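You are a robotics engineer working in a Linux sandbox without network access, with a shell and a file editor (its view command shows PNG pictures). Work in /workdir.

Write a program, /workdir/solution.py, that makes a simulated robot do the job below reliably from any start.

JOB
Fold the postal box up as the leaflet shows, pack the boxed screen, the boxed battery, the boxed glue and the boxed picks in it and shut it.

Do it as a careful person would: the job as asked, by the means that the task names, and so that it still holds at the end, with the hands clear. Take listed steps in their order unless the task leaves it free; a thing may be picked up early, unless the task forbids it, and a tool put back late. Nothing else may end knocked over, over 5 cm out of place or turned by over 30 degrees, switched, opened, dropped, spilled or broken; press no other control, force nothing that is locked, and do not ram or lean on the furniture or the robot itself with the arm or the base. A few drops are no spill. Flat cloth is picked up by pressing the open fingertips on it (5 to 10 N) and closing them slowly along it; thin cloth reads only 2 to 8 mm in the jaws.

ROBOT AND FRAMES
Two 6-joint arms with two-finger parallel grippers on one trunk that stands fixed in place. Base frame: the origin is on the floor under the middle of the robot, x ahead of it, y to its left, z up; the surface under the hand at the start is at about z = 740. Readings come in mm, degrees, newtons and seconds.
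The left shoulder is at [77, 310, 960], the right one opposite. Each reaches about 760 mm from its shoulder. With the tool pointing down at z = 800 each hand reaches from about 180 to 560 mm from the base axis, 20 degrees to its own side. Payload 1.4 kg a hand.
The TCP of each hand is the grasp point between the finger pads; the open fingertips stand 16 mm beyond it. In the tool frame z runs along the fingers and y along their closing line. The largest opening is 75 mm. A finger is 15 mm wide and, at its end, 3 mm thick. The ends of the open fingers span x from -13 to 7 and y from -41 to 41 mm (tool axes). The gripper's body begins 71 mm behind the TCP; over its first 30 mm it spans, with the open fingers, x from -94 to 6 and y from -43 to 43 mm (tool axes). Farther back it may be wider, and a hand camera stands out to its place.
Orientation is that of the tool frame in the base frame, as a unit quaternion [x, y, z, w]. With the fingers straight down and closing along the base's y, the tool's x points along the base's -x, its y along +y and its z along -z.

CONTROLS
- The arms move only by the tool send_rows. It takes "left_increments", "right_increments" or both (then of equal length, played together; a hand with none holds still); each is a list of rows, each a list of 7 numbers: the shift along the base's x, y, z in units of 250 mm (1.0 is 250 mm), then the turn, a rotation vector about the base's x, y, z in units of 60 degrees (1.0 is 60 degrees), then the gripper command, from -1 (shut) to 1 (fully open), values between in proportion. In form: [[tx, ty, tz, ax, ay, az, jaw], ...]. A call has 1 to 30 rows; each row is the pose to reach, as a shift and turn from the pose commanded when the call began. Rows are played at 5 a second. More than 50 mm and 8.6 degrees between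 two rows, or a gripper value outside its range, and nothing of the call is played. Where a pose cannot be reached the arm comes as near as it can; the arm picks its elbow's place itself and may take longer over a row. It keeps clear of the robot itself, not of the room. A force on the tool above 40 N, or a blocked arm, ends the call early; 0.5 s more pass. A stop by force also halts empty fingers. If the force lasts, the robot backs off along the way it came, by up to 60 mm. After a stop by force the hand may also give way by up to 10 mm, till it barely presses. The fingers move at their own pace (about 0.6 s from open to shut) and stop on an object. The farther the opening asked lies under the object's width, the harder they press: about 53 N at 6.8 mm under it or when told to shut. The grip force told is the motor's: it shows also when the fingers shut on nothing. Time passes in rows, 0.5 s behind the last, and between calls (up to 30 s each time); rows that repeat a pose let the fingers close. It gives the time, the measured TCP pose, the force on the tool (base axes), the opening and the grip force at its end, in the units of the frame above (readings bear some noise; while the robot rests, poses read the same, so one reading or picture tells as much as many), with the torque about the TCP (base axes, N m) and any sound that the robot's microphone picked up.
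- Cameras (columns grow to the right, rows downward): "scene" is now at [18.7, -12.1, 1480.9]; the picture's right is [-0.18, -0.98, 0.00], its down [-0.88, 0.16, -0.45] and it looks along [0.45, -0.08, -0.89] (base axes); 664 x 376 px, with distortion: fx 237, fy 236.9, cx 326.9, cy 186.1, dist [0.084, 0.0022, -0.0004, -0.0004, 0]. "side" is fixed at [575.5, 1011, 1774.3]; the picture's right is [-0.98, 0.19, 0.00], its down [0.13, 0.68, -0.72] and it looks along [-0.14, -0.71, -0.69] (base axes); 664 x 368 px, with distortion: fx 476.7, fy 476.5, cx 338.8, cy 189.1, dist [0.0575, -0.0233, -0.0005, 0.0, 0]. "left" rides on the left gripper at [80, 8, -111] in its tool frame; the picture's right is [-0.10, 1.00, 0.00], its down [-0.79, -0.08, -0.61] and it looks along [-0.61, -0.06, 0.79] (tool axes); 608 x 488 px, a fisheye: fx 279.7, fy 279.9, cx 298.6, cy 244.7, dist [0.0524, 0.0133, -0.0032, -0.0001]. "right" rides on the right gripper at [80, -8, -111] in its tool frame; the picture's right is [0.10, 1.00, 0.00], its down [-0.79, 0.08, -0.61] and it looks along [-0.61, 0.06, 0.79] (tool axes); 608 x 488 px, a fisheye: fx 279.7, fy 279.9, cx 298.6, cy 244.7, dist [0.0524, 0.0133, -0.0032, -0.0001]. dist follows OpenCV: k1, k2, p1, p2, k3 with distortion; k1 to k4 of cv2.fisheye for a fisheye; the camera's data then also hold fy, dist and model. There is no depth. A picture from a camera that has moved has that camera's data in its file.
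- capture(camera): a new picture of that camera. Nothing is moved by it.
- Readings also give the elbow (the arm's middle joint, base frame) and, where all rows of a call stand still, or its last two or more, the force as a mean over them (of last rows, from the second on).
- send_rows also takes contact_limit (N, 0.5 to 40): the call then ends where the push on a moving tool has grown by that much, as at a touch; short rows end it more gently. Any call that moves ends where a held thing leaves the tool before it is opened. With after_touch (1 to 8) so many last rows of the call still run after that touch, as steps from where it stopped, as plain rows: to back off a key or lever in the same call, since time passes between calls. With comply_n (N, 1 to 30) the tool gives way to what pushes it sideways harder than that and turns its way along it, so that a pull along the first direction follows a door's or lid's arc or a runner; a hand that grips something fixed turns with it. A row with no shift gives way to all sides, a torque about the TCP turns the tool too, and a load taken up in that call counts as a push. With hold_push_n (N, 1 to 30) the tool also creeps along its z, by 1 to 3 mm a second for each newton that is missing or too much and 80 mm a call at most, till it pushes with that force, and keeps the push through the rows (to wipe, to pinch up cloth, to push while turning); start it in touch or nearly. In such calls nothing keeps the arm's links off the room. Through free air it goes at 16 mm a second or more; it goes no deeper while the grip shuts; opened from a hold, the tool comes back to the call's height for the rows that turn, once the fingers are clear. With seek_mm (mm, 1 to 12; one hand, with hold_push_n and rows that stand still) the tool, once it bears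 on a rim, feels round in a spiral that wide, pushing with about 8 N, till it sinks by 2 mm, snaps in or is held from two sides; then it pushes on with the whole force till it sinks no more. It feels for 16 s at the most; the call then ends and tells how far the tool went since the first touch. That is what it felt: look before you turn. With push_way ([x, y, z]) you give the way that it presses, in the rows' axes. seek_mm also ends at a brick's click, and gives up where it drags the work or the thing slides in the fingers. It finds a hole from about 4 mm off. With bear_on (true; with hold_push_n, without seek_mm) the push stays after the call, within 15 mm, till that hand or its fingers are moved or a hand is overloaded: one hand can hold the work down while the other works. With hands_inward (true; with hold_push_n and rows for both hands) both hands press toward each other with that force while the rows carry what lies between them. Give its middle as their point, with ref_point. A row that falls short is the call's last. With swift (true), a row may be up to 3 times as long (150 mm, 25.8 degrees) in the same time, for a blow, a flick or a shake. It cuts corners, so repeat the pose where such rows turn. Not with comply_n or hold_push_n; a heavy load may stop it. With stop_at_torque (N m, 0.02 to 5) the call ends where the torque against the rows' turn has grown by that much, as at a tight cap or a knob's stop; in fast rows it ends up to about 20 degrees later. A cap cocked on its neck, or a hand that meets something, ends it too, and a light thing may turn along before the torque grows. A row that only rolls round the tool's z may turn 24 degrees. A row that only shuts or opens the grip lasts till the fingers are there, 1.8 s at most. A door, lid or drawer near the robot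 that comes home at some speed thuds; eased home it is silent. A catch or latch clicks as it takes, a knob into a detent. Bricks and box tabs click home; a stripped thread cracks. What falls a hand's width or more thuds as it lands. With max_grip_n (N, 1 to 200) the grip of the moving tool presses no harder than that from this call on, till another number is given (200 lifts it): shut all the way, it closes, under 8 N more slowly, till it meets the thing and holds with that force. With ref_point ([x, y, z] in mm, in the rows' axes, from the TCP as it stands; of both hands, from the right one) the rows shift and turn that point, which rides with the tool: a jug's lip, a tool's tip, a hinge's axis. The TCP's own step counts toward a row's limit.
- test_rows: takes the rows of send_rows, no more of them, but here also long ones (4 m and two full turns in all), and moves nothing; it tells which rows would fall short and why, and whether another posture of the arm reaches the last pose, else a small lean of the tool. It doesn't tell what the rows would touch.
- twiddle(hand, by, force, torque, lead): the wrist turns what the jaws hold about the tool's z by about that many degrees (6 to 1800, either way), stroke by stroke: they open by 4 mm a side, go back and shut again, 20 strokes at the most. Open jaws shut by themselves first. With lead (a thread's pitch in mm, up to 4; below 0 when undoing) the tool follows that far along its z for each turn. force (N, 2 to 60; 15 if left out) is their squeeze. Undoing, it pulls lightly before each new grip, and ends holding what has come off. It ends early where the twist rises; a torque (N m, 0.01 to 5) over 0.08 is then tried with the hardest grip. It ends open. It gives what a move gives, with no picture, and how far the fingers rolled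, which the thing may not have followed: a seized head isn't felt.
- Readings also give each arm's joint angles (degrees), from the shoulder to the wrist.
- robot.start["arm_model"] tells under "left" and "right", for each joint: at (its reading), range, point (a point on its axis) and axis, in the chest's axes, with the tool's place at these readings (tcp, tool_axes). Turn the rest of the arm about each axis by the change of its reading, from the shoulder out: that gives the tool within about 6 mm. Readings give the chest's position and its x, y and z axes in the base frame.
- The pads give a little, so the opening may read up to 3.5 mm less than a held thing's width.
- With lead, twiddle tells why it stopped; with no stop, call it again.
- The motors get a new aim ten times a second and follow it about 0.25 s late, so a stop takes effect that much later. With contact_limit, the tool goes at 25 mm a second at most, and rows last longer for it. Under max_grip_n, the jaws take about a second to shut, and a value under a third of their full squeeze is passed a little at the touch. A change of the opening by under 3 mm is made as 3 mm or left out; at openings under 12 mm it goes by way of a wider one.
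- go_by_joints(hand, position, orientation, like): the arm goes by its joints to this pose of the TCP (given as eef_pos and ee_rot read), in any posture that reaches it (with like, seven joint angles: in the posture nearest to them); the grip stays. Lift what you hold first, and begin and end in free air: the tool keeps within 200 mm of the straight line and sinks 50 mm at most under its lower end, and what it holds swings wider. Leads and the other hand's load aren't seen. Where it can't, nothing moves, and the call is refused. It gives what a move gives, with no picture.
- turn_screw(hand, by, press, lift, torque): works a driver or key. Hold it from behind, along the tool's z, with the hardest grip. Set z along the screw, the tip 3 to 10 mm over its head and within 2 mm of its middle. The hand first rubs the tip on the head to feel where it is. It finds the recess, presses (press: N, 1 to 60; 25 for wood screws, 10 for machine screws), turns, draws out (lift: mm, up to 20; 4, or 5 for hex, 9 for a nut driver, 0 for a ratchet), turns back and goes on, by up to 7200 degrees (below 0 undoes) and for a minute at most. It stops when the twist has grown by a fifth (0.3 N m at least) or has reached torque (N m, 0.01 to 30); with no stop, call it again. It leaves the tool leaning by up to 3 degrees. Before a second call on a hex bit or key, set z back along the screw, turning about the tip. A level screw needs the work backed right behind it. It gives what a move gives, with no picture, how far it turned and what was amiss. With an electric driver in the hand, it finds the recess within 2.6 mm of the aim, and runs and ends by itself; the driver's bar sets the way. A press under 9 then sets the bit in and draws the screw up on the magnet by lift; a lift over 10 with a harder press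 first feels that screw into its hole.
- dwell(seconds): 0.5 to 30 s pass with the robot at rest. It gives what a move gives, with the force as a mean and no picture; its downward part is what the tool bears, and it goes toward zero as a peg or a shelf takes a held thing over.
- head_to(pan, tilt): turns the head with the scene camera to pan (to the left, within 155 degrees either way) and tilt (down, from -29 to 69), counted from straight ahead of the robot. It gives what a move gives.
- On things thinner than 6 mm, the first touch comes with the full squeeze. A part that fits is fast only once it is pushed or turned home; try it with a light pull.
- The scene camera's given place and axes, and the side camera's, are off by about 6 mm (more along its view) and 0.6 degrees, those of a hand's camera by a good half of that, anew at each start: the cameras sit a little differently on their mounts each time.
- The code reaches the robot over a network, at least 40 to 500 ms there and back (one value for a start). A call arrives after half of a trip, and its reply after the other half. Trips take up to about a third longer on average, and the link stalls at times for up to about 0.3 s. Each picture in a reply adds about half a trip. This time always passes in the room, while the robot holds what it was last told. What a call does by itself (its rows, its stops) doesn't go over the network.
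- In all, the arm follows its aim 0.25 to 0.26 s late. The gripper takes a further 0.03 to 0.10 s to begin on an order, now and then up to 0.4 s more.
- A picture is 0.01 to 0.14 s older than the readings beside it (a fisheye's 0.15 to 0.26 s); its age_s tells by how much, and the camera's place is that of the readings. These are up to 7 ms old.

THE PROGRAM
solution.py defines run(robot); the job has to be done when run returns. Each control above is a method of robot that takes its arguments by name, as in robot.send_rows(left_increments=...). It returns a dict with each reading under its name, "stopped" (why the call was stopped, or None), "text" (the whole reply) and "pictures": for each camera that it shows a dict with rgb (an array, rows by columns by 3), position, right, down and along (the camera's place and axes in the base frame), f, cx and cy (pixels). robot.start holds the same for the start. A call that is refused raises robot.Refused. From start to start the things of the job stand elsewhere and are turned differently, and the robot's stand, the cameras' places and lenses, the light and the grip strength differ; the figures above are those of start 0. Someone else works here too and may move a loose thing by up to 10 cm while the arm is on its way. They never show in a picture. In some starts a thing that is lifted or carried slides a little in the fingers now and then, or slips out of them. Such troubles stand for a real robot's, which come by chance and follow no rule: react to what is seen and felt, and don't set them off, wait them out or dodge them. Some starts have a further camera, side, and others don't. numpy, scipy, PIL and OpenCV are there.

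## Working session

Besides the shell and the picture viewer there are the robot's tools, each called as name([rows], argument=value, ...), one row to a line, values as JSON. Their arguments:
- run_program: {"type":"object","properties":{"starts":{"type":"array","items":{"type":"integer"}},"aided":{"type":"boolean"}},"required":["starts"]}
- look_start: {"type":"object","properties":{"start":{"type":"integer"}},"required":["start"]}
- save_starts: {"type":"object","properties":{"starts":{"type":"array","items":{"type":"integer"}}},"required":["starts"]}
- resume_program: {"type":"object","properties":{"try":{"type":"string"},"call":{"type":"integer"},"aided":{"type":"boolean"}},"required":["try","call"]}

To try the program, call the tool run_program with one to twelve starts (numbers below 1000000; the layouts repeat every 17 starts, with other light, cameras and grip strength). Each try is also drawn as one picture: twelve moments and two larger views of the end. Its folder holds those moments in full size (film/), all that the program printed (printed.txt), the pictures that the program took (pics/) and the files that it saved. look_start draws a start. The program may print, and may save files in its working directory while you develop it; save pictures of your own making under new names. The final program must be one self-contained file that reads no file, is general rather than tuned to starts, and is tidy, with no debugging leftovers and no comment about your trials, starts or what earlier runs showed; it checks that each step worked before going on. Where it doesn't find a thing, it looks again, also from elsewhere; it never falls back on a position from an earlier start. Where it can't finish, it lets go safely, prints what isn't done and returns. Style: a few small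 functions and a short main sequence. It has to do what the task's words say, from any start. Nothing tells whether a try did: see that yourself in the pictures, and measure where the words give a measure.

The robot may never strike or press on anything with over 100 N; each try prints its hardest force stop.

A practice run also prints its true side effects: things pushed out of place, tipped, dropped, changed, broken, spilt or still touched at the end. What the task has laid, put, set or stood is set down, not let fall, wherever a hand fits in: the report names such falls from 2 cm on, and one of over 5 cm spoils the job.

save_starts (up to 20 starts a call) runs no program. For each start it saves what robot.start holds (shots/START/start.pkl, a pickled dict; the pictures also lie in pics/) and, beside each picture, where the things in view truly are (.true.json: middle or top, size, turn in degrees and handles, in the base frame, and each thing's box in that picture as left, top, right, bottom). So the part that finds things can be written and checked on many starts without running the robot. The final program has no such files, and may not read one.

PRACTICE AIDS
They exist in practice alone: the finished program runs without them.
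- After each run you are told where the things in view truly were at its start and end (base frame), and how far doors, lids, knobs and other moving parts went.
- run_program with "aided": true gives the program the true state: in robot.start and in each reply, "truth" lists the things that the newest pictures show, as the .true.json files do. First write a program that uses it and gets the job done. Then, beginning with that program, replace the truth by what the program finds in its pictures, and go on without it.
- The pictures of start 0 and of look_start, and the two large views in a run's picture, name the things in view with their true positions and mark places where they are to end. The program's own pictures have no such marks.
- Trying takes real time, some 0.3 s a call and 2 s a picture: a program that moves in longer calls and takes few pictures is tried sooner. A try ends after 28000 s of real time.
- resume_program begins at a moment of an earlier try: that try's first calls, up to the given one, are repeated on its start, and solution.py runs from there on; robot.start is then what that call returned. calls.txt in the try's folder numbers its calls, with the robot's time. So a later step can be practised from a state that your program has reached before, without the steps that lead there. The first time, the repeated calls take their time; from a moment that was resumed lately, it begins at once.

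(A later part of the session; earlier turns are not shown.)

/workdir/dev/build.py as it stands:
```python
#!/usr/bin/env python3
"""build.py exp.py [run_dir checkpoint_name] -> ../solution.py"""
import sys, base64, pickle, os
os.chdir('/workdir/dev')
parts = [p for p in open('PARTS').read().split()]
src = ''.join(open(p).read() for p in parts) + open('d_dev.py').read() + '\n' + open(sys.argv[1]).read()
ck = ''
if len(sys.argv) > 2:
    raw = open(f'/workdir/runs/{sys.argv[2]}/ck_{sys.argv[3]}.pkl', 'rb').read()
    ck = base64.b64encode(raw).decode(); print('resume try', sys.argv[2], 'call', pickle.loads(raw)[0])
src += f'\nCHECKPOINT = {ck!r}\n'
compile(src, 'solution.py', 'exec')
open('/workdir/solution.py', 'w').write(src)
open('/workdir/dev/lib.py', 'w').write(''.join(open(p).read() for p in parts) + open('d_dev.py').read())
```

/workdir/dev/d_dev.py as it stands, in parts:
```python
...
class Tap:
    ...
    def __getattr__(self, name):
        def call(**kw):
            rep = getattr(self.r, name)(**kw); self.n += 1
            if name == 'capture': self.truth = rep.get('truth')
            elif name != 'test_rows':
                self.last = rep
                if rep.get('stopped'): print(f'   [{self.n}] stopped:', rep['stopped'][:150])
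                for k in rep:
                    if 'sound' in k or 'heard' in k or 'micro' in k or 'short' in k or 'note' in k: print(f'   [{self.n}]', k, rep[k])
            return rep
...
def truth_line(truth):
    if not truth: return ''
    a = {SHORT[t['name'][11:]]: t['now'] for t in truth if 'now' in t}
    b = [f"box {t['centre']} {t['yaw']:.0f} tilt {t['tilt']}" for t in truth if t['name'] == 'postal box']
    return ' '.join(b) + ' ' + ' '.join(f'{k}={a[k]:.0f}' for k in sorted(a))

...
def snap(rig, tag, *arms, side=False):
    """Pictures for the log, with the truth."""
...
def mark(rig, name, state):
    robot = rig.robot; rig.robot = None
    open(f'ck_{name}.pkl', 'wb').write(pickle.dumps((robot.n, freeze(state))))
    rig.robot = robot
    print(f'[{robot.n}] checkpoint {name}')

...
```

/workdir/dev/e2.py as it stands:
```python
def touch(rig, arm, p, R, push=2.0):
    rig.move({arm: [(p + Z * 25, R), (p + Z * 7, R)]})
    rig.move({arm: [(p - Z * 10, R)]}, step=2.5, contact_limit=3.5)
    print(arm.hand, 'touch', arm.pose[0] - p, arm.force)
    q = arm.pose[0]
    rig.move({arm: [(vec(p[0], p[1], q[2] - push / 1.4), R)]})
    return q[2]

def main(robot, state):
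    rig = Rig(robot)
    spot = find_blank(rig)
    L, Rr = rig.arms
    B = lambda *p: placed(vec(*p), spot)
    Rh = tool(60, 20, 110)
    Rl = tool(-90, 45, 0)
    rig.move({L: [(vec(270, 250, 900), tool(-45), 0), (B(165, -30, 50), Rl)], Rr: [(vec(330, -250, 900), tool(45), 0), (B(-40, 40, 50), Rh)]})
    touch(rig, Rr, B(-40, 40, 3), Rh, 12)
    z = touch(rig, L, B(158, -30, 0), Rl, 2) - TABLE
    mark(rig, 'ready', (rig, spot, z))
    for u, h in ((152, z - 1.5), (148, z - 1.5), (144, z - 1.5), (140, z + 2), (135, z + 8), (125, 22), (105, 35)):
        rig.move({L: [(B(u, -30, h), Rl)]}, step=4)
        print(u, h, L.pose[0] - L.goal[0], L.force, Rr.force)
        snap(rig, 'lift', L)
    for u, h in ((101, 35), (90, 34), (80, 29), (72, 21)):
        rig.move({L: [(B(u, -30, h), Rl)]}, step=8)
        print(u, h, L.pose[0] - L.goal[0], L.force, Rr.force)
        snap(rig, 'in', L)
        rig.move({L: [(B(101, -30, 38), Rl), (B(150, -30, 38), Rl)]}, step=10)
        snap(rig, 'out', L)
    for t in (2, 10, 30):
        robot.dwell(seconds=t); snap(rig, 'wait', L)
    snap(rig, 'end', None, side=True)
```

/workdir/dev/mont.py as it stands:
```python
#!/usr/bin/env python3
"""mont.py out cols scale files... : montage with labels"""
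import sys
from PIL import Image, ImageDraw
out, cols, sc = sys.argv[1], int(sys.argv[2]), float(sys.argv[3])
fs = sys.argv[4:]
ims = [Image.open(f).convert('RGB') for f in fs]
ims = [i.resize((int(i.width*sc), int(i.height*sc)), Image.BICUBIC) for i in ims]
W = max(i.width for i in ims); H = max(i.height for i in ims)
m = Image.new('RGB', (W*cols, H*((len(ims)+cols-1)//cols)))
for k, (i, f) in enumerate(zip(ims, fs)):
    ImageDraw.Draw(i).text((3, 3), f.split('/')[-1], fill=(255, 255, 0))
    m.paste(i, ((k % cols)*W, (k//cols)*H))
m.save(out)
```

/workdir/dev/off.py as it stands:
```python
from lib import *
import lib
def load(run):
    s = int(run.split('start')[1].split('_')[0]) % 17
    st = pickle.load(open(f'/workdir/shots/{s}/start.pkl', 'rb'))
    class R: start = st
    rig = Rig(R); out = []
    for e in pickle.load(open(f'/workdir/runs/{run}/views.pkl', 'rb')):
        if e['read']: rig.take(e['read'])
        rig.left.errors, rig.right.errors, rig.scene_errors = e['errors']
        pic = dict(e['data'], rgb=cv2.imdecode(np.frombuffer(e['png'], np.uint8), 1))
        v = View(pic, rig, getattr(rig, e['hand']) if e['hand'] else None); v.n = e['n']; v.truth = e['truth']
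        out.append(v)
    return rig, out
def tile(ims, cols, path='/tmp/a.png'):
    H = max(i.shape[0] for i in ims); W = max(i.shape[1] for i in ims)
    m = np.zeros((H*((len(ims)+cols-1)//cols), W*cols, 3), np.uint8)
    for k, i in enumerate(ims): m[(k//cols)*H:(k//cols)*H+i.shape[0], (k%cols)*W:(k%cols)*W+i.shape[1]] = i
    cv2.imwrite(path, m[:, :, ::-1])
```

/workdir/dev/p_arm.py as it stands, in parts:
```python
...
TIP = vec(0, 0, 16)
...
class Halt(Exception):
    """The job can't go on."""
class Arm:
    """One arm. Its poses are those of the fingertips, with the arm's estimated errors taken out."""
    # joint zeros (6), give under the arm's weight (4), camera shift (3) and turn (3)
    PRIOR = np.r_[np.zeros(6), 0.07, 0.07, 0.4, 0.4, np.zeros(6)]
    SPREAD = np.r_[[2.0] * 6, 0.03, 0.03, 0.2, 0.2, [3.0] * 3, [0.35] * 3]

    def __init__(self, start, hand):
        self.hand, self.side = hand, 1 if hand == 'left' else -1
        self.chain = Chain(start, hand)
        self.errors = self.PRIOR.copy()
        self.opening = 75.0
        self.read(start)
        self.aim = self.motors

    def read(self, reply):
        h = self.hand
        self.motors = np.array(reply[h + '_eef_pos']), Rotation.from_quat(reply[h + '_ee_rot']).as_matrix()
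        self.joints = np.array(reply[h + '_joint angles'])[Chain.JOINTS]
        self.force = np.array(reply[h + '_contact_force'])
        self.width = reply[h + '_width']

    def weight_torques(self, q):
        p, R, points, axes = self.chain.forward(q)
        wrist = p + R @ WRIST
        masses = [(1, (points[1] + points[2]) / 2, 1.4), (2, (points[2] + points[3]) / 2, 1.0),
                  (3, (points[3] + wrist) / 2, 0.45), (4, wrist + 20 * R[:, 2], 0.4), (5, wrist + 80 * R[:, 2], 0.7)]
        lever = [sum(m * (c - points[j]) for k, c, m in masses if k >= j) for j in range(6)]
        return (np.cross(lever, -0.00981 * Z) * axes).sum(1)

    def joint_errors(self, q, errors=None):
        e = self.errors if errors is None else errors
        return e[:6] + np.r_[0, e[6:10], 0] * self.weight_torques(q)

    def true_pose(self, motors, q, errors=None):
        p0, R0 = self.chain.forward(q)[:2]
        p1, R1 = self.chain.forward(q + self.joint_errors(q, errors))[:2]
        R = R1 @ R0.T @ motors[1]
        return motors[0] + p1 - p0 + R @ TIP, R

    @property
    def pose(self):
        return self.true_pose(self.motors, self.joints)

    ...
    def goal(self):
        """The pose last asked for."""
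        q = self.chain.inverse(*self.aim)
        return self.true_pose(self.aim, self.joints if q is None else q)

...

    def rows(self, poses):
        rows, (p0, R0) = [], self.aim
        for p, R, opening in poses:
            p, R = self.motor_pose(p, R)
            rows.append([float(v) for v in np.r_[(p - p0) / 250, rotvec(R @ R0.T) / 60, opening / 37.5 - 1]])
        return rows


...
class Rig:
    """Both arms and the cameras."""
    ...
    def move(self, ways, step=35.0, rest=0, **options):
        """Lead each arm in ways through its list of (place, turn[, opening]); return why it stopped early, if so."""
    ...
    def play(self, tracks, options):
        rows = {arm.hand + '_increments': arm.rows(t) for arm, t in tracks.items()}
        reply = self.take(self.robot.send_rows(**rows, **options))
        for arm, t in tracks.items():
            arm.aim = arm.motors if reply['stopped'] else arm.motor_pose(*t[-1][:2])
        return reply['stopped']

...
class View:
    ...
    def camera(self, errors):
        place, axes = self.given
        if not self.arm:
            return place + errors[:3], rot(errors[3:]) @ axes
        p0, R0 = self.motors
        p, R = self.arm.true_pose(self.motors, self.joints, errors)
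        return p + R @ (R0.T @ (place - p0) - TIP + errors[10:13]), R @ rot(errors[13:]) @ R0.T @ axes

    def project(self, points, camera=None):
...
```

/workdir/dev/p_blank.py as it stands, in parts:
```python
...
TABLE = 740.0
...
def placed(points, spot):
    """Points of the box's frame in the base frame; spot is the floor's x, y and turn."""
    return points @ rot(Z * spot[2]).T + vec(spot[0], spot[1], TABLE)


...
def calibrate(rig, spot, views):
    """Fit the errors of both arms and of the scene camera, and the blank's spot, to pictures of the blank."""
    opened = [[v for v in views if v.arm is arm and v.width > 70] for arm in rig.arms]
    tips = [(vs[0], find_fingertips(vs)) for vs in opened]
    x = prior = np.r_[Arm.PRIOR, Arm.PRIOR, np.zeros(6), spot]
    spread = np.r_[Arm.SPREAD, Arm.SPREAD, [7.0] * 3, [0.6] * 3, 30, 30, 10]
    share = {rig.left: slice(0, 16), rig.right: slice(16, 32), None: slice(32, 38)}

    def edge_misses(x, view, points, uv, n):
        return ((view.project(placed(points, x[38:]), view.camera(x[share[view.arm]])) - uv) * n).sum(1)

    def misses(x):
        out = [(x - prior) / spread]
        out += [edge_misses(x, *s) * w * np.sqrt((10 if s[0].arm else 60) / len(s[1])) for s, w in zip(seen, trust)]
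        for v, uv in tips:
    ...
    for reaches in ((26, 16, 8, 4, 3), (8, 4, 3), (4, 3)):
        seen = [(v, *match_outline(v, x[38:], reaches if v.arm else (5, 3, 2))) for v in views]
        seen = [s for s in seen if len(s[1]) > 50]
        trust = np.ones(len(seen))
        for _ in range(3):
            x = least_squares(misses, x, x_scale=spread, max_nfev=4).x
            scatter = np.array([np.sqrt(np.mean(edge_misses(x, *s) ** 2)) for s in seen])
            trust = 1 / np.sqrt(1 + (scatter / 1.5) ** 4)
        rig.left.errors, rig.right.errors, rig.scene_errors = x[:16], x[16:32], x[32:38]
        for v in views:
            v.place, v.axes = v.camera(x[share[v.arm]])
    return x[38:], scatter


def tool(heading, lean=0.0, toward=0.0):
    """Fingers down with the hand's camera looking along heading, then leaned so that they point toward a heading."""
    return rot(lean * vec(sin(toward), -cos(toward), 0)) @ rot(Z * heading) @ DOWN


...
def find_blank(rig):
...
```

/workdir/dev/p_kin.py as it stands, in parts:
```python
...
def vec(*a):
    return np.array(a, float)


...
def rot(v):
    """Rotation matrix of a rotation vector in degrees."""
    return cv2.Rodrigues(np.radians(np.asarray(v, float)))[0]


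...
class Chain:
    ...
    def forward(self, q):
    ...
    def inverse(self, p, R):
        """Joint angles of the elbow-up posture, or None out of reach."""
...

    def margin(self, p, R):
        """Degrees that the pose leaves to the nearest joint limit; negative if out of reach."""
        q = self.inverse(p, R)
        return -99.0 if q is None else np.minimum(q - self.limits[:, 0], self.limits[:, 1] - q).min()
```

View /tmp/a.png

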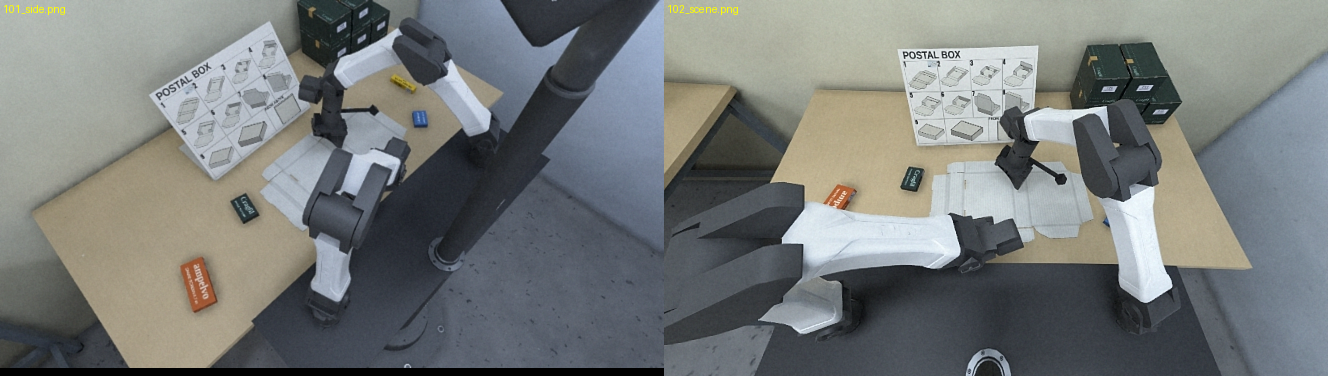

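```bash
cd /workdir/dev; python3 - <<'EOF'
s=open('p_arm.py').read()
s=s.replace('''    # joint zeros (6), give under the arm's weight (4), camera shift (3) and turn (3)
    PRIOR = np.r_[np.zeros(6), 0.07, 0.07, 0.4, 0.4, np.zeros(6)]
    SPREAD = np.r_[[2.0] * 6, 0.03, 0.03, 0.2, 0.2, [3.0] * 3, [0.35] * 3]
''','''    # joint zeros (6), give under the arm's weight (4), camera shift (3) and turn (3), base shift (3) and tilt (2)
    PRIOR = np.r_[np.zeros(6), 0.05, 0.05, 0.5, 0.5, np.zeros(11)]
    SPREAD = np.r_[[2.0] * 6, 0.02, 0.02, 0.15, 0.15, [3.0] * 3, [0.35] * 3, [6.0] * 3, 1, 1]
''')
s=s.replace('''    def true_pose(self, motors, q, errors=None):
        p0, R0 = self.chain.forward(q)[:2]
        p1, R1 = self.chain.forward(q + self.joint_errors(q, errors))[:2]
        R = R1 @ R0.T @ motors[1]
        return motors[0] + p1 - p0 + R @ TIP, R
''','''    def mounting(self, errors):
        """How the arm's base truly stands: a turn and a shift."""
        T, base = rot([errors[19], errors[20], 0]), self.chain.points[0]
        return T, base - T @ base + errors[16:19]

    def true_pose(self, motors, q, errors=None):
        errors = self.errors if errors is None else errors
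        p0, R0 = self.chain.forward(q)[:2]
        p1, R1 = self.chain.forward(q + self.joint_errors(q, errors))[:2]
        R, (T, t) = R1 @ R0.T @ motors[1], self.mounting(errors)
        return T @ (motors[0] + p1 - p0 + R @ TIP) + t, T @ R
''')
s=s.replace('''    def joint_errors(self, q, errors=None):
        e = self.errors if errors is None else errors
        return e[:6] + np.r_[0, e[6:10], 0] * self.weight_torques(q)
''','''    def joint_errors(self, q, errors):
        return errors[:6] + np.r_[0, errors[6:10], 0] * self.weight_torques(q)
''')
a=s.index('    def margin(self, p, R):'); b=s.index('    def rows(')
s=s[:a]+'''    def joints_for(self, p, R):
        T, t = self.mounting(self.errors)
        q = self.chain.inverse(T.T @ (p - R @ TIP - t), T.T @ R)
        return None if q is None else q - self.joint_errors(q, self.errors)

    def margin(self, p, R):
        """Degrees that the pose leaves to the nearest joint limit; negative if out of reach."""
        q = self.joints_for(p, R)
        return -99.0 if q is None else np.minimum(q - self.chain.limits[:, 0], self.chain.limits[:, 1] - q).min()

    def motor_pose(self, p, R):
        if self.margin(p, R) < 0.3:
            raise Halt(f'the {self.hand} hand cannot reach {np.round(p)}')
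        return self.chain.forward(self.joints_for(p, R))[:2]

'''+s[b:]
s=s.replace("R @ rot(errors[13:]) @","R @ rot(errors[13:16]) @")
open('p_arm.py','w').write(s)
s=open('p_kin.py').read()
s=s[:s.index("\n    def margin")]
open('p_kin.py','w').write(s)
s=open('p_blank.py').read()
s=s.replace("slice(0, 16), rig.right: slice(16, 32), None: slice(32, 38)","slice(0, 21), rig.right: slice(21, 42), None: slice(42, 48)").replace("x[38:]","x[48:]").replace("x[:16], x[16:32], x[32:38]","x[:21], x[21:42], x[42:48]")
s=s.replace('''    def edge_misses(x, view, points, uv, n):
        return ((view.project(placed(points, x[48:]), view.camera(x[share[view.arm]])) - uv) * n).sum(1)
''','''    camera = functools.cache(lambda view, errors: view.camera(np.array(errors)))

    def edge_misses(x, view, points, uv, n):
        return ((view.project(placed(points, x[48:]), camera(view, tuple(x[share[view.arm]]))) - uv) * n).sum(1)
''').replace("None: slice(42, 48)}\n\n","None: slice(42, 48)}\n")
open('p_blank.py','w').write(s)
s=open('p_kin.py').read(); open('p_kin.py','w').write("import functools\n\n"+s)
s=open('d_dev.py').read()
s=s.replace('''                    if 'sound' in k or 'heard' in k or 'micro' in k or 'short' in k or 'note' in k: print(f'   [{self.n}]', k, rep[k])''','''                    if k not in self.start and k not in ('truth', 'taken') and 'joints allow' not in k: print(f'   [{self.n}]', k, str(rep[k])[:250])''')
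s=s.replace("print(f'   [{self.n}] stopped:', rep['stopped'][:150])","print(f'   [{self.n}] stopped:', rep['stopped'][:40] if 'as was asked' in rep['stopped'] else rep['stopped'][:250])")
open('d_dev.py','w').write(s)
s=open('off.py').read()
s=s.replace("= e['errors']","= [np.r_[x, np.zeros(5)] if len(x) == 16 else x for x in e['errors']]")
open('off.py','w').write(s)
EOF
sed -i 's/Rl = tool(-90, 45, 0)/Rl = tool(-90, 30, 0)/; s/B(165, -30, 50)/B(165, -50, 50)/; s/B(158, -30, 0)/B(158, -50, 0)/; s/B(u, -30, h)/B(u, -50, h)/g; s/B(101, -30, 38)/B(101, -50, 38)/; s/B(150, -30, 38)/B(150, -50, 38)/' e2.py; python3 build.py e2.py;  python3 - <<'EOF'
from off import *
rig, vs = load('006_start3')
t=time.time(); print(calibrate(rig, vec(405.3,9.8,-177.8), vs[:17]), time.time()-t, rig.left.errors, rig.right.errors, rig.scene_errors)
EOF
```

```text
(array([ 387.2,    7.8, -177.2]), array([0.2, 0.5, 0.6, 1.1, 1.1, 0.8, 0.6, 0.6, 0.4, 0.6, 0.6, 0.6, 1.1, 0.9, 0.7, 0.6, 0.6])) 11.088820934295654 [-1.2  0.1  0.5  3.6 -1.3 -0.6  0.   0.   0.4  0.6 -0.5  1.  -4.3 -0.1  0.3  0.   9.4  1.3 -3.8  0.1 -1.1] [ 0.5 -0.4  0.7 -1.8 -0.6  1.2  0.1  0.1  0.4  0.6 -1.3 -0.5  1.5 -0.  -0.   0.1 -3.8  0.1 -1.9 -0.2 -1.3] [-6.7 -1.8 -5.1 -0.3  0.6  0.5]
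```

run_program(starts=[3], aided=true)

```text
start 3: the program ran to its end; ended at 199 s after 82 calls; force stops 0; side effects: none; picture: runs/007_start3/film.png
truly, at the start (base frame, mm): postal box middle [392.0, 3.0, 741.0], turned -178.0 degrees; boxed screen middle [368.0, 476.0, 749.0], turned -108.0 degrees; postal box inside top [392.0, 1.0, 743.0], turned -178.0 degrees; boxed battery middle [463.0, 255.0, 749.0], turned -101.0 degrees; boxed glue middle [468.0, -470.0, 750.0], turned 94.0 degrees; boxed picks middle [319.0, -384.0, 748.0], turned 47.0 degrees; postal box right back ear middle [270.0, -106.0, 741.0], turned to 0.0 degrees (shut 90.0, open 0.0); postal box right lid wing middle [283.0, -210.0, 741.0], turned to 0.0 degrees (shut 90.0, open 0.0); postal box back wall middle [395.0, -103.0, 741.0], turned to -0.0 degrees (shut 90.0, open 0.0); postal box lid middle [399.0, -203.0, 741.0], turned to 0.0 degrees (shut 90.0, open 0.0); postal box right side middle [266.0, -1.0, 741.0], turned to 0.0 degrees (shut 90.0, open 0.0); postal box lid flap middle [402.0, -299.0, 741.0], turned to 0.0 degrees (shut 90.0, open 0.0); postal box left lid wing middle [514.0, -202.0, 741.0], turned to 0.0 degrees (shut 90.0, open 0.0); postal box left back ear middle [521.0, -98.0, 741.0], turned to 0.0 degrees (shut 90.0, open 0.0); postal box right front ear middle [262.0, 106.0, 741.0], turned to -0.0 degrees (shut 90.0, open 0.0); postal box left side middle [517.0, 7.0, 741.0], turned to 0.0 degrees (shut 90.0, open 0.0)
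truly, at the end (base frame, mm): postal box middle [392.0, 3.0, 741.0], turned -178.0 degrees; boxed screen middle [368.0, 476.0, 749.0], turned -108.0 degrees; postal box inside top [392.0, 1.0, 743.0], turned -178.0 degrees; boxed battery middle [463.0, 255.0, 749.0], turned -101.0 degrees; boxed glue middle [468.0, -470.0, 750.0], turned 94.0 degrees; boxed picks middle [319.0, -384.0, 748.0], turned 47.0 degrees; postal box back wall middle [395.0, -103.0, 741.0], turned to -0.0 degrees (shut 90.0, open 0.0); postal box left back ear middle [521.0, -98.0, 741.0], turned to 0.0 degrees (shut 90.0, open 0.0); postal box left side middle [517.0, 7.0, 741.0], turned to 0.0 degrees (shut 90.0, open 0.0); postal box right front ear middle [262.0, 106.0, 741.0], turned to -0.0 degrees (shut 90.0, open 0.0); postal box lid middle [399.0, -203.0, 741.0], turned to 0.0 degrees (shut 90.0, open 0.0); postal box right side middle [266.0, -1.0, 741.0], turned to 0.0 degrees (shut 90.0, open 0.0); postal box right back ear middle [270.0, -106.0, 741.0], turned to 0.0 degrees (shut 90.0, open 0.0); postal box left lid wing middle [514.0, -202.0, 741.0], turned to 0.0 degrees (shut 90.0, open 0.0); postal box front wall middle [388.0, 109.0, 741.0], turned to -0.0 degrees (shut 90.0, open 0.0); postal box right lid wing middle [283.0, -210.0, 741.0], turned to 0.0 degrees (shut 90.0, open 0.0)
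truly, parts that move: postal box right back ear turns from 90 (shut) to 0 (open) degrees: 0 at the start, 0 to 0 on the way, 0 at the end; postal box right lid wing turns from 90 (shut) to 0 (open) degrees: 0 at the start, 0 to 0 on the way, 0 at the end; postal box back wall turns from 90 (shut) to 0 (open) degrees: -0 at the start, -0 to -0 on the way, -0 at the end; postal box lid turns from 90 (shut) to 0 (open) degrees: 0 at the start, 0 to 0 on the way, 0 at the end; postal box right side turns from 90 (shut) to 0 (open) degrees: 0 at the start, 0 to 0 on the way, 0 at the end; postal box lid flap turns from 90 (shut) to 0 (open) degrees: 0 at the start, 0 to 0 on the way, 0 at the end; postal box left lid wing turns from 90 (shut) to 0 (open) degrees: 0 at the start, 0 to 0 on the way, 0 at the end; postal box left back ear turns from 90 (shut) to 0 (open) degrees: 0 at the start, 0 to 0 on the way, 0 at the end
```

```bash
cd /workdir/runs; cat $(ls -d * | tail -1)/log.txt | sed 's/ [A-Za-z]*=-\?0\b//g; s/tilt 0//'
```

```text
   [4] left_mean force [0.02, -0.53, 0.37]
   [4] right_mean force [-0.59, 0.1, -0.46]
   [6] left_mean force [-0.04, 0.3, 0.33]
   [6] right_mean force [-0.77, 0.12, -0.35]
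   [8] left_mean force [-0.21, 0.37, 0.04]
   [8] right_mean force [-0.72, 0.5, -0.43]
   [10] left_mean force [-2.23, 1.89, -0.08]
   [10] right_mean force [-0.17, 0.33, -0.09]
   [12] left_mean force [1.01, -1.06, -0.25]
   [12] right_mean force [-0.45, 0.47, -0.22]
   [14] left_mean force [-0.3, 0.03, 0.4]
   [14] right_mean force [-0.13, 0.24, -0.31]
   [16] left_mean force [0.51, -0.89, 0.06]
   [16] right_mean force [-0.28, 0.38, 0.01]
   [18] left_mean force [-1.44, 0.38, -0.02]
   [18] right_mean force [-0.05, 0.31, -0.02]
   [21] left_mean force [-0.52, -0.81, -0.56]
   [21] right_mean force [-0.11, 0.27, 0.55]
   [23] left_mean force [-0.57, -0.35, -0.4]
   [23] right_mean force [0.19, -0.03, 0.49]
   [25] left_mean force [-0.63, -0.28, -0.18]
   [25] right_mean force [-0.45, -1.0, 0.15]
   [27] left_mean force [-0.21, -0.35, 0.01]
   [27] right_mean force [-1.56, -1.59, 0.04]
   [29] left_mean force [-0.3, -0.35, 0.03]
   [29] right_mean force [0.68, 0.31, -0.39]
   [31] left_mean force [-0.25, -0.01, -0.13]
   [31] right_mean force [-1.31, -0.89, 0.14]
   [33] left_mean force [-0.48, 0.13, 0.13]
   [33] right_mean force [-0.1, 0.84, 0.04]
   [35] left_mean force [-0.22, -0.42, -0.17]
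   [35] right_mean force [-1.67, -0.39, -0.33]
blank 0.85129917 [ 405.2    9.8 -177.8] (array([ 387.1,    8. , -177.2]), array([0.2, 0.4, 0.5, 0.8, 0.9, 0.9, 0.7, 0.5, 0.4, 0.7, 0.5, 0.6, 0.9, 0.6, 0.8, 0.5, 0.6])) 
 [-1.3 -0.3  0.2  3.9 -1.3 -0.7  0.   0.   0.5  0.6 -0.4  0.9 -4.1 -0.1  0.2 -0.1  9.   1.8 -4.8  0.3 -0.8] 
 [ 0.7 -0.1  0.6 -1.8 -0.5  1.4  0.   0.   0.4  0.6 -1.5 -1.   1.3 -0.1  0.   0.  -3.3 -0.5 -1.5 -0.1 -1.4] 
 [-6.7 -1.7 -5.4 -0.3  0.6  0.5]
   [38] left hand out of reach, approached as far as the arm can row 16 (row 16: the arm would meet the robot's body; short by 4.0 mm and 1.0 degrees)
right touch [-12.4 -29.2   5.9] [0.  0.8 1. ]
   [42] left hand out of reach, approached as far as the arm can row 1 (row 1: the arm would meet the robot's body; short by 20.0 mm and 0.0 degrees)
   [43] left hand out of reach, approached as far as the arm can row 2 (row 2: the arm would meet the robot's body; short by 4.0 mm and 0.0 degrees)
left touch [ 1.7 27.5 59.8] [-0.6  0.2  0.3]
[44] checkpoint ready
152 58.340991244231304 [ 1.8 27.9 69. ] [-0.6  0.2 -0.8] [ 0.7  0.1 -0.2]
[46] lift: box [392.0, 3.0, 741.0] -178 
148 58.340991244231304 [ 2.2 29.2 69.5] [-0.7  0.5 -0.7] [ 0.9  0.4 -1.1]
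[48] lift: box [392.0, 3.0, 741.0] -178 
144 58.340991244231304 [ 2.5 29.6 69.4] [-0.7  1.3  0.4] [ 1.5  0.4 -0.2]
[50] lift: box [392.0, 3.0, 741.0] -178 
140 61.840991244231304 [ 2.6 27.5 69.6] [-0.8  0.5 -0.5] [ 0.5  0.1 -0.7]
[52] lift: box [392.0, 3.0, 741.0] -178 
135 67.8409912442313 [ 2.9 27.1 68.8] [-1.2 -1.1 -2.1] [ 1.   0.1 -0.3]
[54] lift: box [392.0, 3.0, 741.0] -178 
125 22 [ 2.5 28.1 70.5] [-0.4  0.4  0.7] [ 0.5 -0.6  0.1]
[56] lift: box [392.0, 3.0, 741.0] -178 
105 35 [ 1.6 27.2 68.7] [-0.4  1.1 -0.1] [ 0.   0.1 -0.2]
[58] lift: box [392.0, 3.0, 741.0] -178 
101 35 [ 1.9 27.9 69.2] [ 0.8 -1.2 -0.9] [ 0.8  0.3 -0.6]
[60] in: box [392.0, 3.0, 741.0] -178 
[62] out: box [392.0, 3.0, 741.0] -178 
90 34 [ 2.2 28.7 69.9] [-0.4  0.7  0.2] [0.9 0.  0.4]
[64] in: box [392.0, 3.0, 741.0] -178 
[66] out: box [392.0, 3.0, 741.0] -178 
80 29 [ 1.4 28.9 69.4] [-0.5  0.9 -0.9] [ 0.9 -0.2 -0.4]
[68] in: box [392.0, 3.0, 741.0] -178 
[70] out: box [392.0, 3.0, 741.0] -178 
72 21 [ 1.3 28.2 70.9] [-0.4  1.   0. ] [ 0.6 -0.1 -0.1]
[72] in: box [392.0, 3.0, 741.0] -178 
[74] out: box [392.0, 3.0, 741.0] -178 
   [75] left_mean force [0.14, -0.79, -0.28]
   [75] right_mean force [0.03, 0.11, -0.09]
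[76] wait: box [392.0, 3.0, 741.0] -178 
   [77] left_mean force [0.25, -0.62, -0.28]
   [77] right_mean force [0.08, 0.06, -0.08]
[78] wait: box [392.0, 3.0, 741.0] -178 
   [79] left_mean force [0.12, -0.29, -0.14]
   [79] right_mean force [0.09, 0.06, -0.06]
[80] wait: box [392.0, 3.0, 741.0] -178 
[82] end: box [392.0, 3.0, 741.0] -178 
```

```bash
cd /workdir/dev; python3 - <<'EOF'
s=open('d_dev.py').read()
s=s.replace("and 'joints allow' not in k:","and 'joints allow' not in k and 'mean force' not in k:")
s=s.replace("for k in sorted(a))","for k in sorted(a) if abs(a[k]) > 0.6)").replace(""" tilt {t['tilt']}\"""",""" t{t['tilt']:.0f}\"""")
s+='''
def touch(rig, arm, p, R, push=2.0):
    rig.move({arm: [(p + Z * 25, R), (p + Z * 7, R)]})
    rig.move({arm: [(p - Z * 10, R)]}, step=2.5, contact_limit=3.5)
    print(arm.hand, 'touch', arm.pose[0] - p, arm.force)
    q = arm.pose[0]
    rig.move({arm: [(vec(p[0], p[1], q[2] - push / 1.4), R)]})
    return q[2]
'''
open('d_dev.py','w').write(s)
s=open('p_arm.py').read()
s=s.replace('''        for arm, t in tracks.items():
            arm.aim = arm.motors if reply['stopped'] else arm.motor_pose(*t[-1][:2])
''','''        short = any('out of reach' in key for key in reply)
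        for arm, t in tracks.items():
            arm.aim = arm.motors if reply['stopped'] or short else arm.motor_pose(*t[-1][:2])
        if short:
            raise Halt('an arm is in the way of the robot itself')
''')
open('p_arm.py','w').write(s)
EOF
cat > e3.py <<'EOF'
def main(robot, state):
    rig = Rig(robot)
    spot = find_blank(rig)
    mark(rig, 'cal', (rig, spot))
    L, Rr = rig.arms
    B = lambda *p: placed(vec(*p), spot)
    Rh = tool(60, 20, 110)
    Rl = tool(-90, 5, 0)
    v = -50
    rig.move({L: [(vec(300, 250, 900), tool(-45), 0), (B(150, v, 40), Rl)], Rr: [(vec(330, -250, 900), tool(45), 0), (B(-40, 40, 50), Rh)]})
    touch(rig, Rr, B(-40, 40, 3), Rh, 12)
    z = touch(rig, L, B(158, v, 0), Rl, 1) - TABLE
    mark(rig, 'ready', (rig, spot, z))
    for u, h in ((152, z - 0.5), (149, z - 0.5), (147, z + 1), (146, z + 4), (143, z + 10), (138, z + 18), (125, 30), (108, 38)):
        rig.move({L: [(B(u, v, h), Rl)]}, step=4)
        print(u, round(h), L.pose[0] - L.goal[0], L.force, Rr.force, end=' ')
        snap(rig, 'lift', L)
    for u, h in ((101, 38), (90, 36), (80, 32), (72, 25)):
        rig.move({L: [(B(u, v, h), Rl)]}, step=8)
        print(u, h, L.pose[0] - L.goal[0], L.force, Rr.force, end=' ')
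        snap(rig, 'in', L)
        rig.move({L: [(B(101, v, 38), Rl), (B(150, v, 38), Rl)]}, step=10)
        snap(rig, 'out', L)
    for t in (2, 10, 30):
        robot.dwell(seconds=t); snap(rig, 'wait', L)
    snap(rig, 'end', None, side=True)
EOF
python3 build.py e3.py
cat > lg <<'EOF'
#!/bin/bash
cd /workdir/runs; d=${1:-$(ls -dt * | head -1)}; echo $d; grep -v 'stopped in row.*hand): the f' $d/log.txt | grep -v '^blank\|^ \[' | cut -c1-${W:-260}
EOF
chmod +x lg
```

```text
(no output)
```

run_program(starts=[3], aided=true)

```text
start 3: the program ran to its end; ended at 200 s after 84 calls; force stops 0; side effects: kit box is still touched; picture: runs/008_start3/film.png
truly, at the start (base frame, mm): postal box middle [392.0, 3.0, 741.0], turned -178.0 degrees; boxed screen middle [368.0, 476.0, 749.0], turned -108.0 degrees; postal box inside top [392.0, 1.0, 743.0], turned -178.0 degrees; boxed battery middle [463.0, 255.0, 749.0], turned -101.0 degrees; boxed glue middle [468.0, -470.0, 750.0], turned 94.0 degrees; boxed picks middle [319.0, -384.0, 748.0], turned 47.0 degrees; postal box right back ear middle [270.0, -106.0, 741.0], turned to 0.0 degrees (shut 90.0, open 0.0); postal box right lid wing middle [283.0, -210.0, 741.0], turned to 0.0 degrees (shut 90.0, open 0.0); postal box back wall middle [395.0, -103.0, 741.0], turned to -0.0 degrees (shut 90.0, open 0.0); postal box lid middle [399.0, -203.0, 741.0], turned to 0.0 degrees (shut 90.0, open 0.0); postal box right side middle [266.0, -1.0, 741.0], turned to 0.0 degrees (shut 90.0, open 0.0); postal box lid flap middle [402.0, -299.0, 741.0], turned to 0.0 degrees (shut 90.0, open 0.0); postal box left lid wing middle [514.0, -202.0, 741.0], turned to 0.0 degrees (shut 90.0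, open 0.0); postal box left back ear middle [521.0, -98.0, 741.0], turned to 0.0 degrees (shut 90.0, open 0.0); postal box right front ear middle [262.0, 106.0, 741.0], turned to -0.0 degrees (shut 90.0, open 0.0); postal box left side middle [517.0, 7.0, 741.0], turned to 0.0 degrees (shut 90.0, open 0.0)
truly, at the end (base frame, mm): postal box middle [392.0, 4.0, 741.0], turned -178.0 degrees; boxed screen middle [368.0, 476.0, 749.0], turned -108.0 degrees; postal box inside top [392.0, 2.0, 743.0], turned -178.0 degrees; boxed battery middle [463.0, 255.0, 749.0], turned -101.0 degrees; boxed glue middle [468.0, -470.0, 750.0], turned 94.0 degrees; boxed picks middle [319.0, -384.0, 748.0], turned 47.0 degrees; postal box back wall middle [395.0, -102.0, 741.0], turned to 0.0 degrees (shut 90.0, open 0.0); postal box right side middle [266.0, 0.0, 742.0], turned to 0.2 degrees (shut 90.0, open 0.0); postal box right front ear middle [263.0, 107.0, 742.0], turned to -0.0 degrees (shut 90.0, open 0.0); postal box left side middle [517.0, 7.0, 741.0], turned to 0.0 degrees (shut 90.0, open 0.0); postal box left back ear middle [520.0, -98.0, 741.0], turned to 0.0 degrees (shut 90.0, open 0.0); postal box front wall middle [388.0, 109.0, 741.0], turned to -0.0 degrees (shut 90.0, open 0.0); postal box lid middle [398.0, -203.0, 741.0], turned to -0.0 degrees (shut 90.0, open 0.0); postal box right back ear middle [270.0, -106.0, 742.0], turned to -0.0 degrees (shut 90.0, open 0.0); postal box left front ear middle [514.0, 115.0, 741.0], turned to -0.0 degrees (shut 90.0, open 0.0); postal box left lid wing middle [514.0, -202.0, 741.0], turned to 0.0 degrees (shut 90.0, open 0.0)
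truly, parts that move: postal box right back ear turns from 90 (shut) to 0 (open) degrees: 0 at the start, 0 to 0 on the way, -0 at the end; postal box right lid wing turns from 90 (shut) to 0 (open) degrees: 0 at the start, 0 to 0 on the way, 0 at the end; postal box back wall turns from 90 (shut) to 0 (open) degrees: -0 at the start, -0 to -0 on the way, 0 at the end; postal box lid turns from 90 (shut) to 0 (open) degrees: 0 at the start, 0 to 0 on the way, -0 at the end; postal box right side turns from 90 (shut) to 0 (open) degrees: 0 at the start, 0 to 0.2 on the way, 0.2 at the end; postal box lid flap turns from 90 (shut) to 0 (open) degrees: 0 at the start, 0 to 0 on the way, 0 at the end; postal box left lid wing turns from 90 (shut) to 0 (open) degrees: 0 at the start, 0 to 0 on the way, 0 at the end; postal box left back ear turns from 90 (shut) to 0 (open) degrees: 0 at the start, 0 to 0 on the way, 0 at the end
```

```bash
/workdir/dev/lg
```

```text
008_start3
[37] checkpoint cal
   [40] stopped in row 6 (right hand) the force on the tool changed by as much as was asked; the commanded pose now lies on the row's line, as far along as the tool got
right touch [-0.4 -2.2  2.1] [-1.5 -1.1  2.4]
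   [43] stopped in row 6 (left hand) the force on the tool changed by as much as was asked; the commanded pose now lies on the row's line, as far along as the tool got
left touch [-0.4  1.2 -0.6] [ 0.2 -0.2  1.7]
[44] checkpoint ready
152 -1 [-2.5  0.9  0.8] [-0.2  0.6  0.2] [0.  0.2 3.1] [46] lift: box [392.0, 3.0, 741.0] -178 t0 
149 -1 [-1.8  0.3  0.8] [-0.4  0.7  0. ] [ 0.8 -0.8  3.1] [48] lift: box [392.0, 3.0, 741.0] -178 t0 
147 0 [-2.1  0.8  0.7] [-1.3  0.5  0.1] [ 0.  -0.1  2.6] [50] lift: box [392.0, 3.0, 741.0] -178 t0 
146 3 [-2.8  1.8 -1.2] [-0.6  0.3 -1.6] [ 0.9 -1.3  1.1] [52] lift: box [392.0, 3.0, 741.0] -178 t0 
143 9 [-1.8  0.2 -1.1] [-1.  -0.5 -0.1] [ 0.8 -0.7  2.6] [54] lift: box [392.0, 3.0, 741.0] -178 t0 
138 17 [-1.3 -0.2 -1.9] [-1.2 -0.5 -1.1] [ 0.2 -0.6  2.4] [56] lift: box [392.0, 3.0, 741.0] -178 t0 
125 30 [-1.6  0.4 -0.9] [-0.2 -0.3 -1.2] [-0.1 -0.3  1.9] [58] lift: box [392.0, 3.0, 741.0] -178 t0 
108 38 [-0.8  0.5  0.6] [-0.9  0.1  0.6] [0.4 0.  3.1] [60] lift: box [392.0, 3.0, 741.0] -178 t0 
101 38 [-0.2  0.9  1.1] [0.  0.4 1.2] [0.2 0.1 2.6] [62] in: box [392.0, 3.0, 741.0] -178 t0 
[64] out: box [392.0, 3.0, 741.0] -178 t0 
90 36 [-0.9 -0.1  0.6] [-0.8  0.8 -0.7] [-0.2 -0.5  1.4] [66] in: box [392.0, 3.0, 741.0] -178 t0 
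[68] out: box [392.0, 3.0, 741.0] -178 t0 
80 32 [ 0.6 -0.4  0.9] [-1.3  0.8  0.3] [0.1 0.6 2.1] [70] in: box [392.0, 3.0, 741.0] -178 t0 
[72] out: box [392.0, 3.0, 741.0] -178 t0 
72 25 [ 0.  -0.3  0.4] [-1.5  0.   1.3] [-0.3 -0.5  3. ] [74] in: box [392.0, 3.0, 741.0] -178 t0 
[76] out: box [392.0, 3.0, 741.0] -178 t0 
[78] wait: box [392.0, 3.0, 741.0] -178 t0 
[80] wait: box [392.0, 3.0, 741.0] -178 t0 
[82] wait: box [392.0, 4.0, 741.0] -178 t0 
[84] end: box [392.0, 4.0, 741.0] -178 t0 
```

```bash
cd /workdir/dev; sed -i "s/'force on the tool changed'/XX/; s/| grep -v 'stopped in row.\*hand): the f' //" lg; cat > lg <<'EOF'
#!/bin/bash
cd /workdir/runs; d=${1:-$(ls -dt * | head -1)}; echo $d; grep -v 'the force on the tool changed by' $d/log.txt | grep -v '^blank\|^ \[' | cut -c1-${W:-260}
EOF
cat > vw.py <<'EOF'
#!/usr/bin/env python3
"""vw.py run cols scale [crop x0,y0,x1,y1|-] n1 n2 ... : pictures by call number (ranges a-b)"""
import sys, pickle, cv2, numpy as np, os, glob
run = sys.argv[1]
if run == '.': run = os.path.basename(max(glob.glob('/workdir/runs/*'), key=os.path.getmtime))
cols, sc, crop = int(sys.argv[2]), float(sys.argv[3]), sys.argv[4]
V = pickle.load(open(f'/workdir/runs/{run}/views.pkl', 'rb')); ims = []
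for a in sys.argv[5:]:
    only = None
    if a[0] in 'slr': only, a = a[0], a[1:]
    lo, hi = (list(map(int, a.split('-'))) * 2)[:2]
    for e in V:
        if lo <= e['n'] <= hi and (not only or (e['hand'] or 's')[0] == only):
            im = cv2.imdecode(np.frombuffer(e['png'], np.uint8), 1)[:, :, ::-1]
            if crop != '-': x0, y0, x1, y1 = map(int, crop.split(',')); im = im[y0:y1, x0:x1]
            s = sc
            if crop == '-' and not e['hand']: im = im[40:290, 180:490]; s = sc * 1.95
            im = cv2.resize(np.ascontiguousarray(im), None, fx=s, fy=s, interpolation=cv2.INTER_CUBIC if s > 1 else cv2.INTER_AREA)
            cv2.putText(im, f"{e['n']} {e['hand'] or ''}", (4, 16), 0, 0.55, (0, 0, 255), 2); ims.append(im)
H = max(i.shape[0] for i in ims); W = max(i.shape[1] for i in ims)
m = np.zeros((H*((len(ims)+cols-1)//cols), W*cols, 3), np.uint8)
for k, i in enumerate(ims): m[(k//cols)*H:(k//cols)*H+i.shape[0], (k%cols)*W:(k%cols)*W+i.shape[1]] = i
cv2.imwrite('/tmp/a.png', m); print(len(ims), m.shape)
EOF
python3 vw.py . 4 2.5 230,140,370,280 46-52
```

```text
4 (350, 1400, 3)
```

View /tmp/a.png

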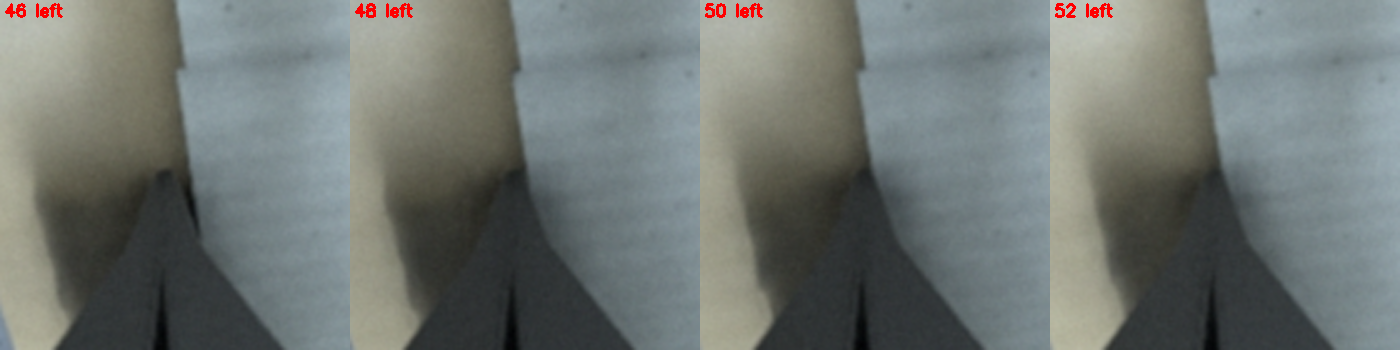

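```bash
cd /workdir/dev; cat > e4.py <<'EOF'
def main(robot, state):
    rig, spot = state; rig.robot = robot
    L, Rr = rig.arms
    D = []
    for arm, p, R in ((L, vec(300, 250, 740), tool(-60, 10, -30)), (Rr, vec(440, -385, 740), tool(60, 25, 70))):
        rig.move({arm: [(vec(300, 280 * arm.side, 900), tool(-45 * arm.side), 0), (p + Z * 40, R)]})
        touch(rig, arm, p, R, 1)
        for d, r in (((0, 0, -10), 0), ((12, 0, -12), 0), ((-12, 0, -12), 0), ((0, 12, -12), 0), ((0, -12, -12), 0), ((0, 0, -15), 4), ((0, 0, -15), -4), ((0, 0, -10), 0)):
            rig.move({arm: [(p + d, rot(Z * r) @ R)]}, rest=4)
            rep = robot.last
            D.append((arm.hand, arm.chain.inverse(*arm.aim), arm.chain.inverse(*arm.motors), rep[arm.hand + '_mean force'], rep[arm.hand + '_wrist_torque']))
        other = Rr if arm is L else L
        print('before', arm.force)
        for k in range(2):
            rig.move({other: [(other.goal[0] + Z * 10, other.goal[1])]}, rest=3); print('other moved', arm.force, arm.pose[0] - arm.goal[0])
        rig.move({arm: [(p + Z * 40, R)]}); print('up', arm.pose[0] - arm.goal[0])
    pickle.dump(D, open('D.pkl', 'wb'))
EOF
python3 build.py e4.py 008_start3 cal
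```

```text
resume try 008_start3 call 37
```

resume_program(try="008_start3", call=37, aided=true)

```text
start 3: the program ran to its end; ended at 101 s after 10 calls; force stops 6, the hardest at 51 N; side effects: none; picture: runs/009_start3/film.png
truly, at the start (base frame, mm): postal box middle [392.0, 3.0, 741.0], turned -178.0 degrees; boxed screen middle [368.0, 476.0, 749.0], turned -108.0 degrees; postal box inside top [392.0, 1.0, 743.0], turned -178.0 degrees; boxed battery middle [463.0, 255.0, 749.0], turned -101.0 degrees; boxed glue middle [468.0, -470.0, 750.0], turned 94.0 degrees; boxed picks middle [319.0, -384.0, 748.0], turned 47.0 degrees; postal box right back ear middle [270.0, -106.0, 741.0], turned to 0.0 degrees (shut 90.0, open 0.0); postal box right lid wing middle [283.0, -210.0, 741.0], turned to 0.0 degrees (shut 90.0, open 0.0); postal box back wall middle [395.0, -103.0, 741.0], turned to -0.0 degrees (shut 90.0, open 0.0); postal box lid middle [399.0, -203.0, 741.0], turned to 0.0 degrees (shut 90.0, open 0.0); postal box right side middle [266.0, -1.0, 741.0], turned to 0.0 degrees (shut 90.0, open 0.0); postal box lid flap middle [402.0, -299.0, 741.0], turned to 0.0 degrees (shut 90.0, open 0.0); postal box left lid wing middle [514.0, -202.0, 741.0], turned to 0.0 degrees (shut 90.0, open 0.0); postal box left back ear middle [521.0, -98.0, 741.0], turned to 0.0 degrees (shut 90.0, open 0.0); postal box right front ear middle [262.0, 106.0, 741.0], turned to -0.0 degrees (shut 90.0, open 0.0); postal box left side middle [517.0, 7.0, 741.0], turned to 0.0 degrees (shut 90.0, open 0.0)
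truly, at the end (base frame, mm): postal box middle [392.0, 3.0, 741.0], turned -178.0 degrees; boxed screen middle [368.0, 476.0, 749.0], turned -108.0 degrees; postal box inside top [392.0, 1.0, 743.0], turned -178.0 degrees; boxed battery middle [463.0, 255.0, 749.0], turned -101.0 degrees; boxed glue middle [468.0, -470.0, 750.0], turned 94.0 degrees; boxed picks middle [319.0, -384.0, 748.0], turned 47.0 degrees; postal box inner wall middle [386.0, 163.0, 741.0], turned to 0.0 degrees (shut 90.0, open 0.0); postal box wall top middle [387.0, 136.0, 741.0], turned to -0.0 degrees (shut 90.0, open 0.0); postal box right front ear middle [262.0, 106.0, 741.0], turned to -0.0 degrees (shut 90.0, open 0.0); postal box front wall middle [388.0, 109.0, 741.0], turned to -0.0 degrees (shut 90.0, open 0.0); postal box left front ear middle [513.0, 115.0, 741.0], turned to -0.0 degrees (shut 90.0, open 0.0); postal box right side middle [266.0, -1.0, 741.0], turned to 0.0 degrees (shut 90.0, open 0.0); postal box left side middle [517.0, 7.0, 741.0], turned to 0.0 degrees (shut 90.0, open 0.0); postal box lid flap middle [402.0, -299.0, 741.0], turned to 0.0 degrees (shut 90.0, open 0.0); postal box right back ear middle [270.0, -106.0, 741.0], turned to 0.0 degrees (shut 90.0, open 0.0); postal box back wall middle [395.0, -103.0, 741.0], turned to -0.0 degrees (shut 90.0, open 0.0)
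truly, parts that move: postal box right back ear turns from 90 (shut) to 0 (open) degrees: 0 at the start, 0 to 0 on the way, 0 at the end; postal box right lid wing turns from 90 (shut) to 0 (open) degrees: 0 at the start, 0 to 0 on the way, 0 at the end; postal box back wall turns from 90 (shut) to 0 (open) degrees: -0 at the start, -0 to -0 on the way, -0 at the end; postal box lid turns from 90 (shut) to 0 (open) degrees: 0 at the start, 0 to 0 on the way, 0 at the end; postal box right side turns from 90 (shut) to 0 (open) degrees: 0 at the start, 0 to 0 on the way, 0 at the end; postal box lid flap turns from 90 (shut) to 0 (open) degrees: 0 at the start, 0 to 0 on the way, 0 at the end; postal box left lid wing turns from 90 (shut) to 0 (open) degrees: 0 at the start, 0 to 0 on the way, 0 at the end; postal box left back ear turns from 90 (shut) to 0 (open) degrees: 0 at the start, 0 to 0 on the way, 0 at the end
```

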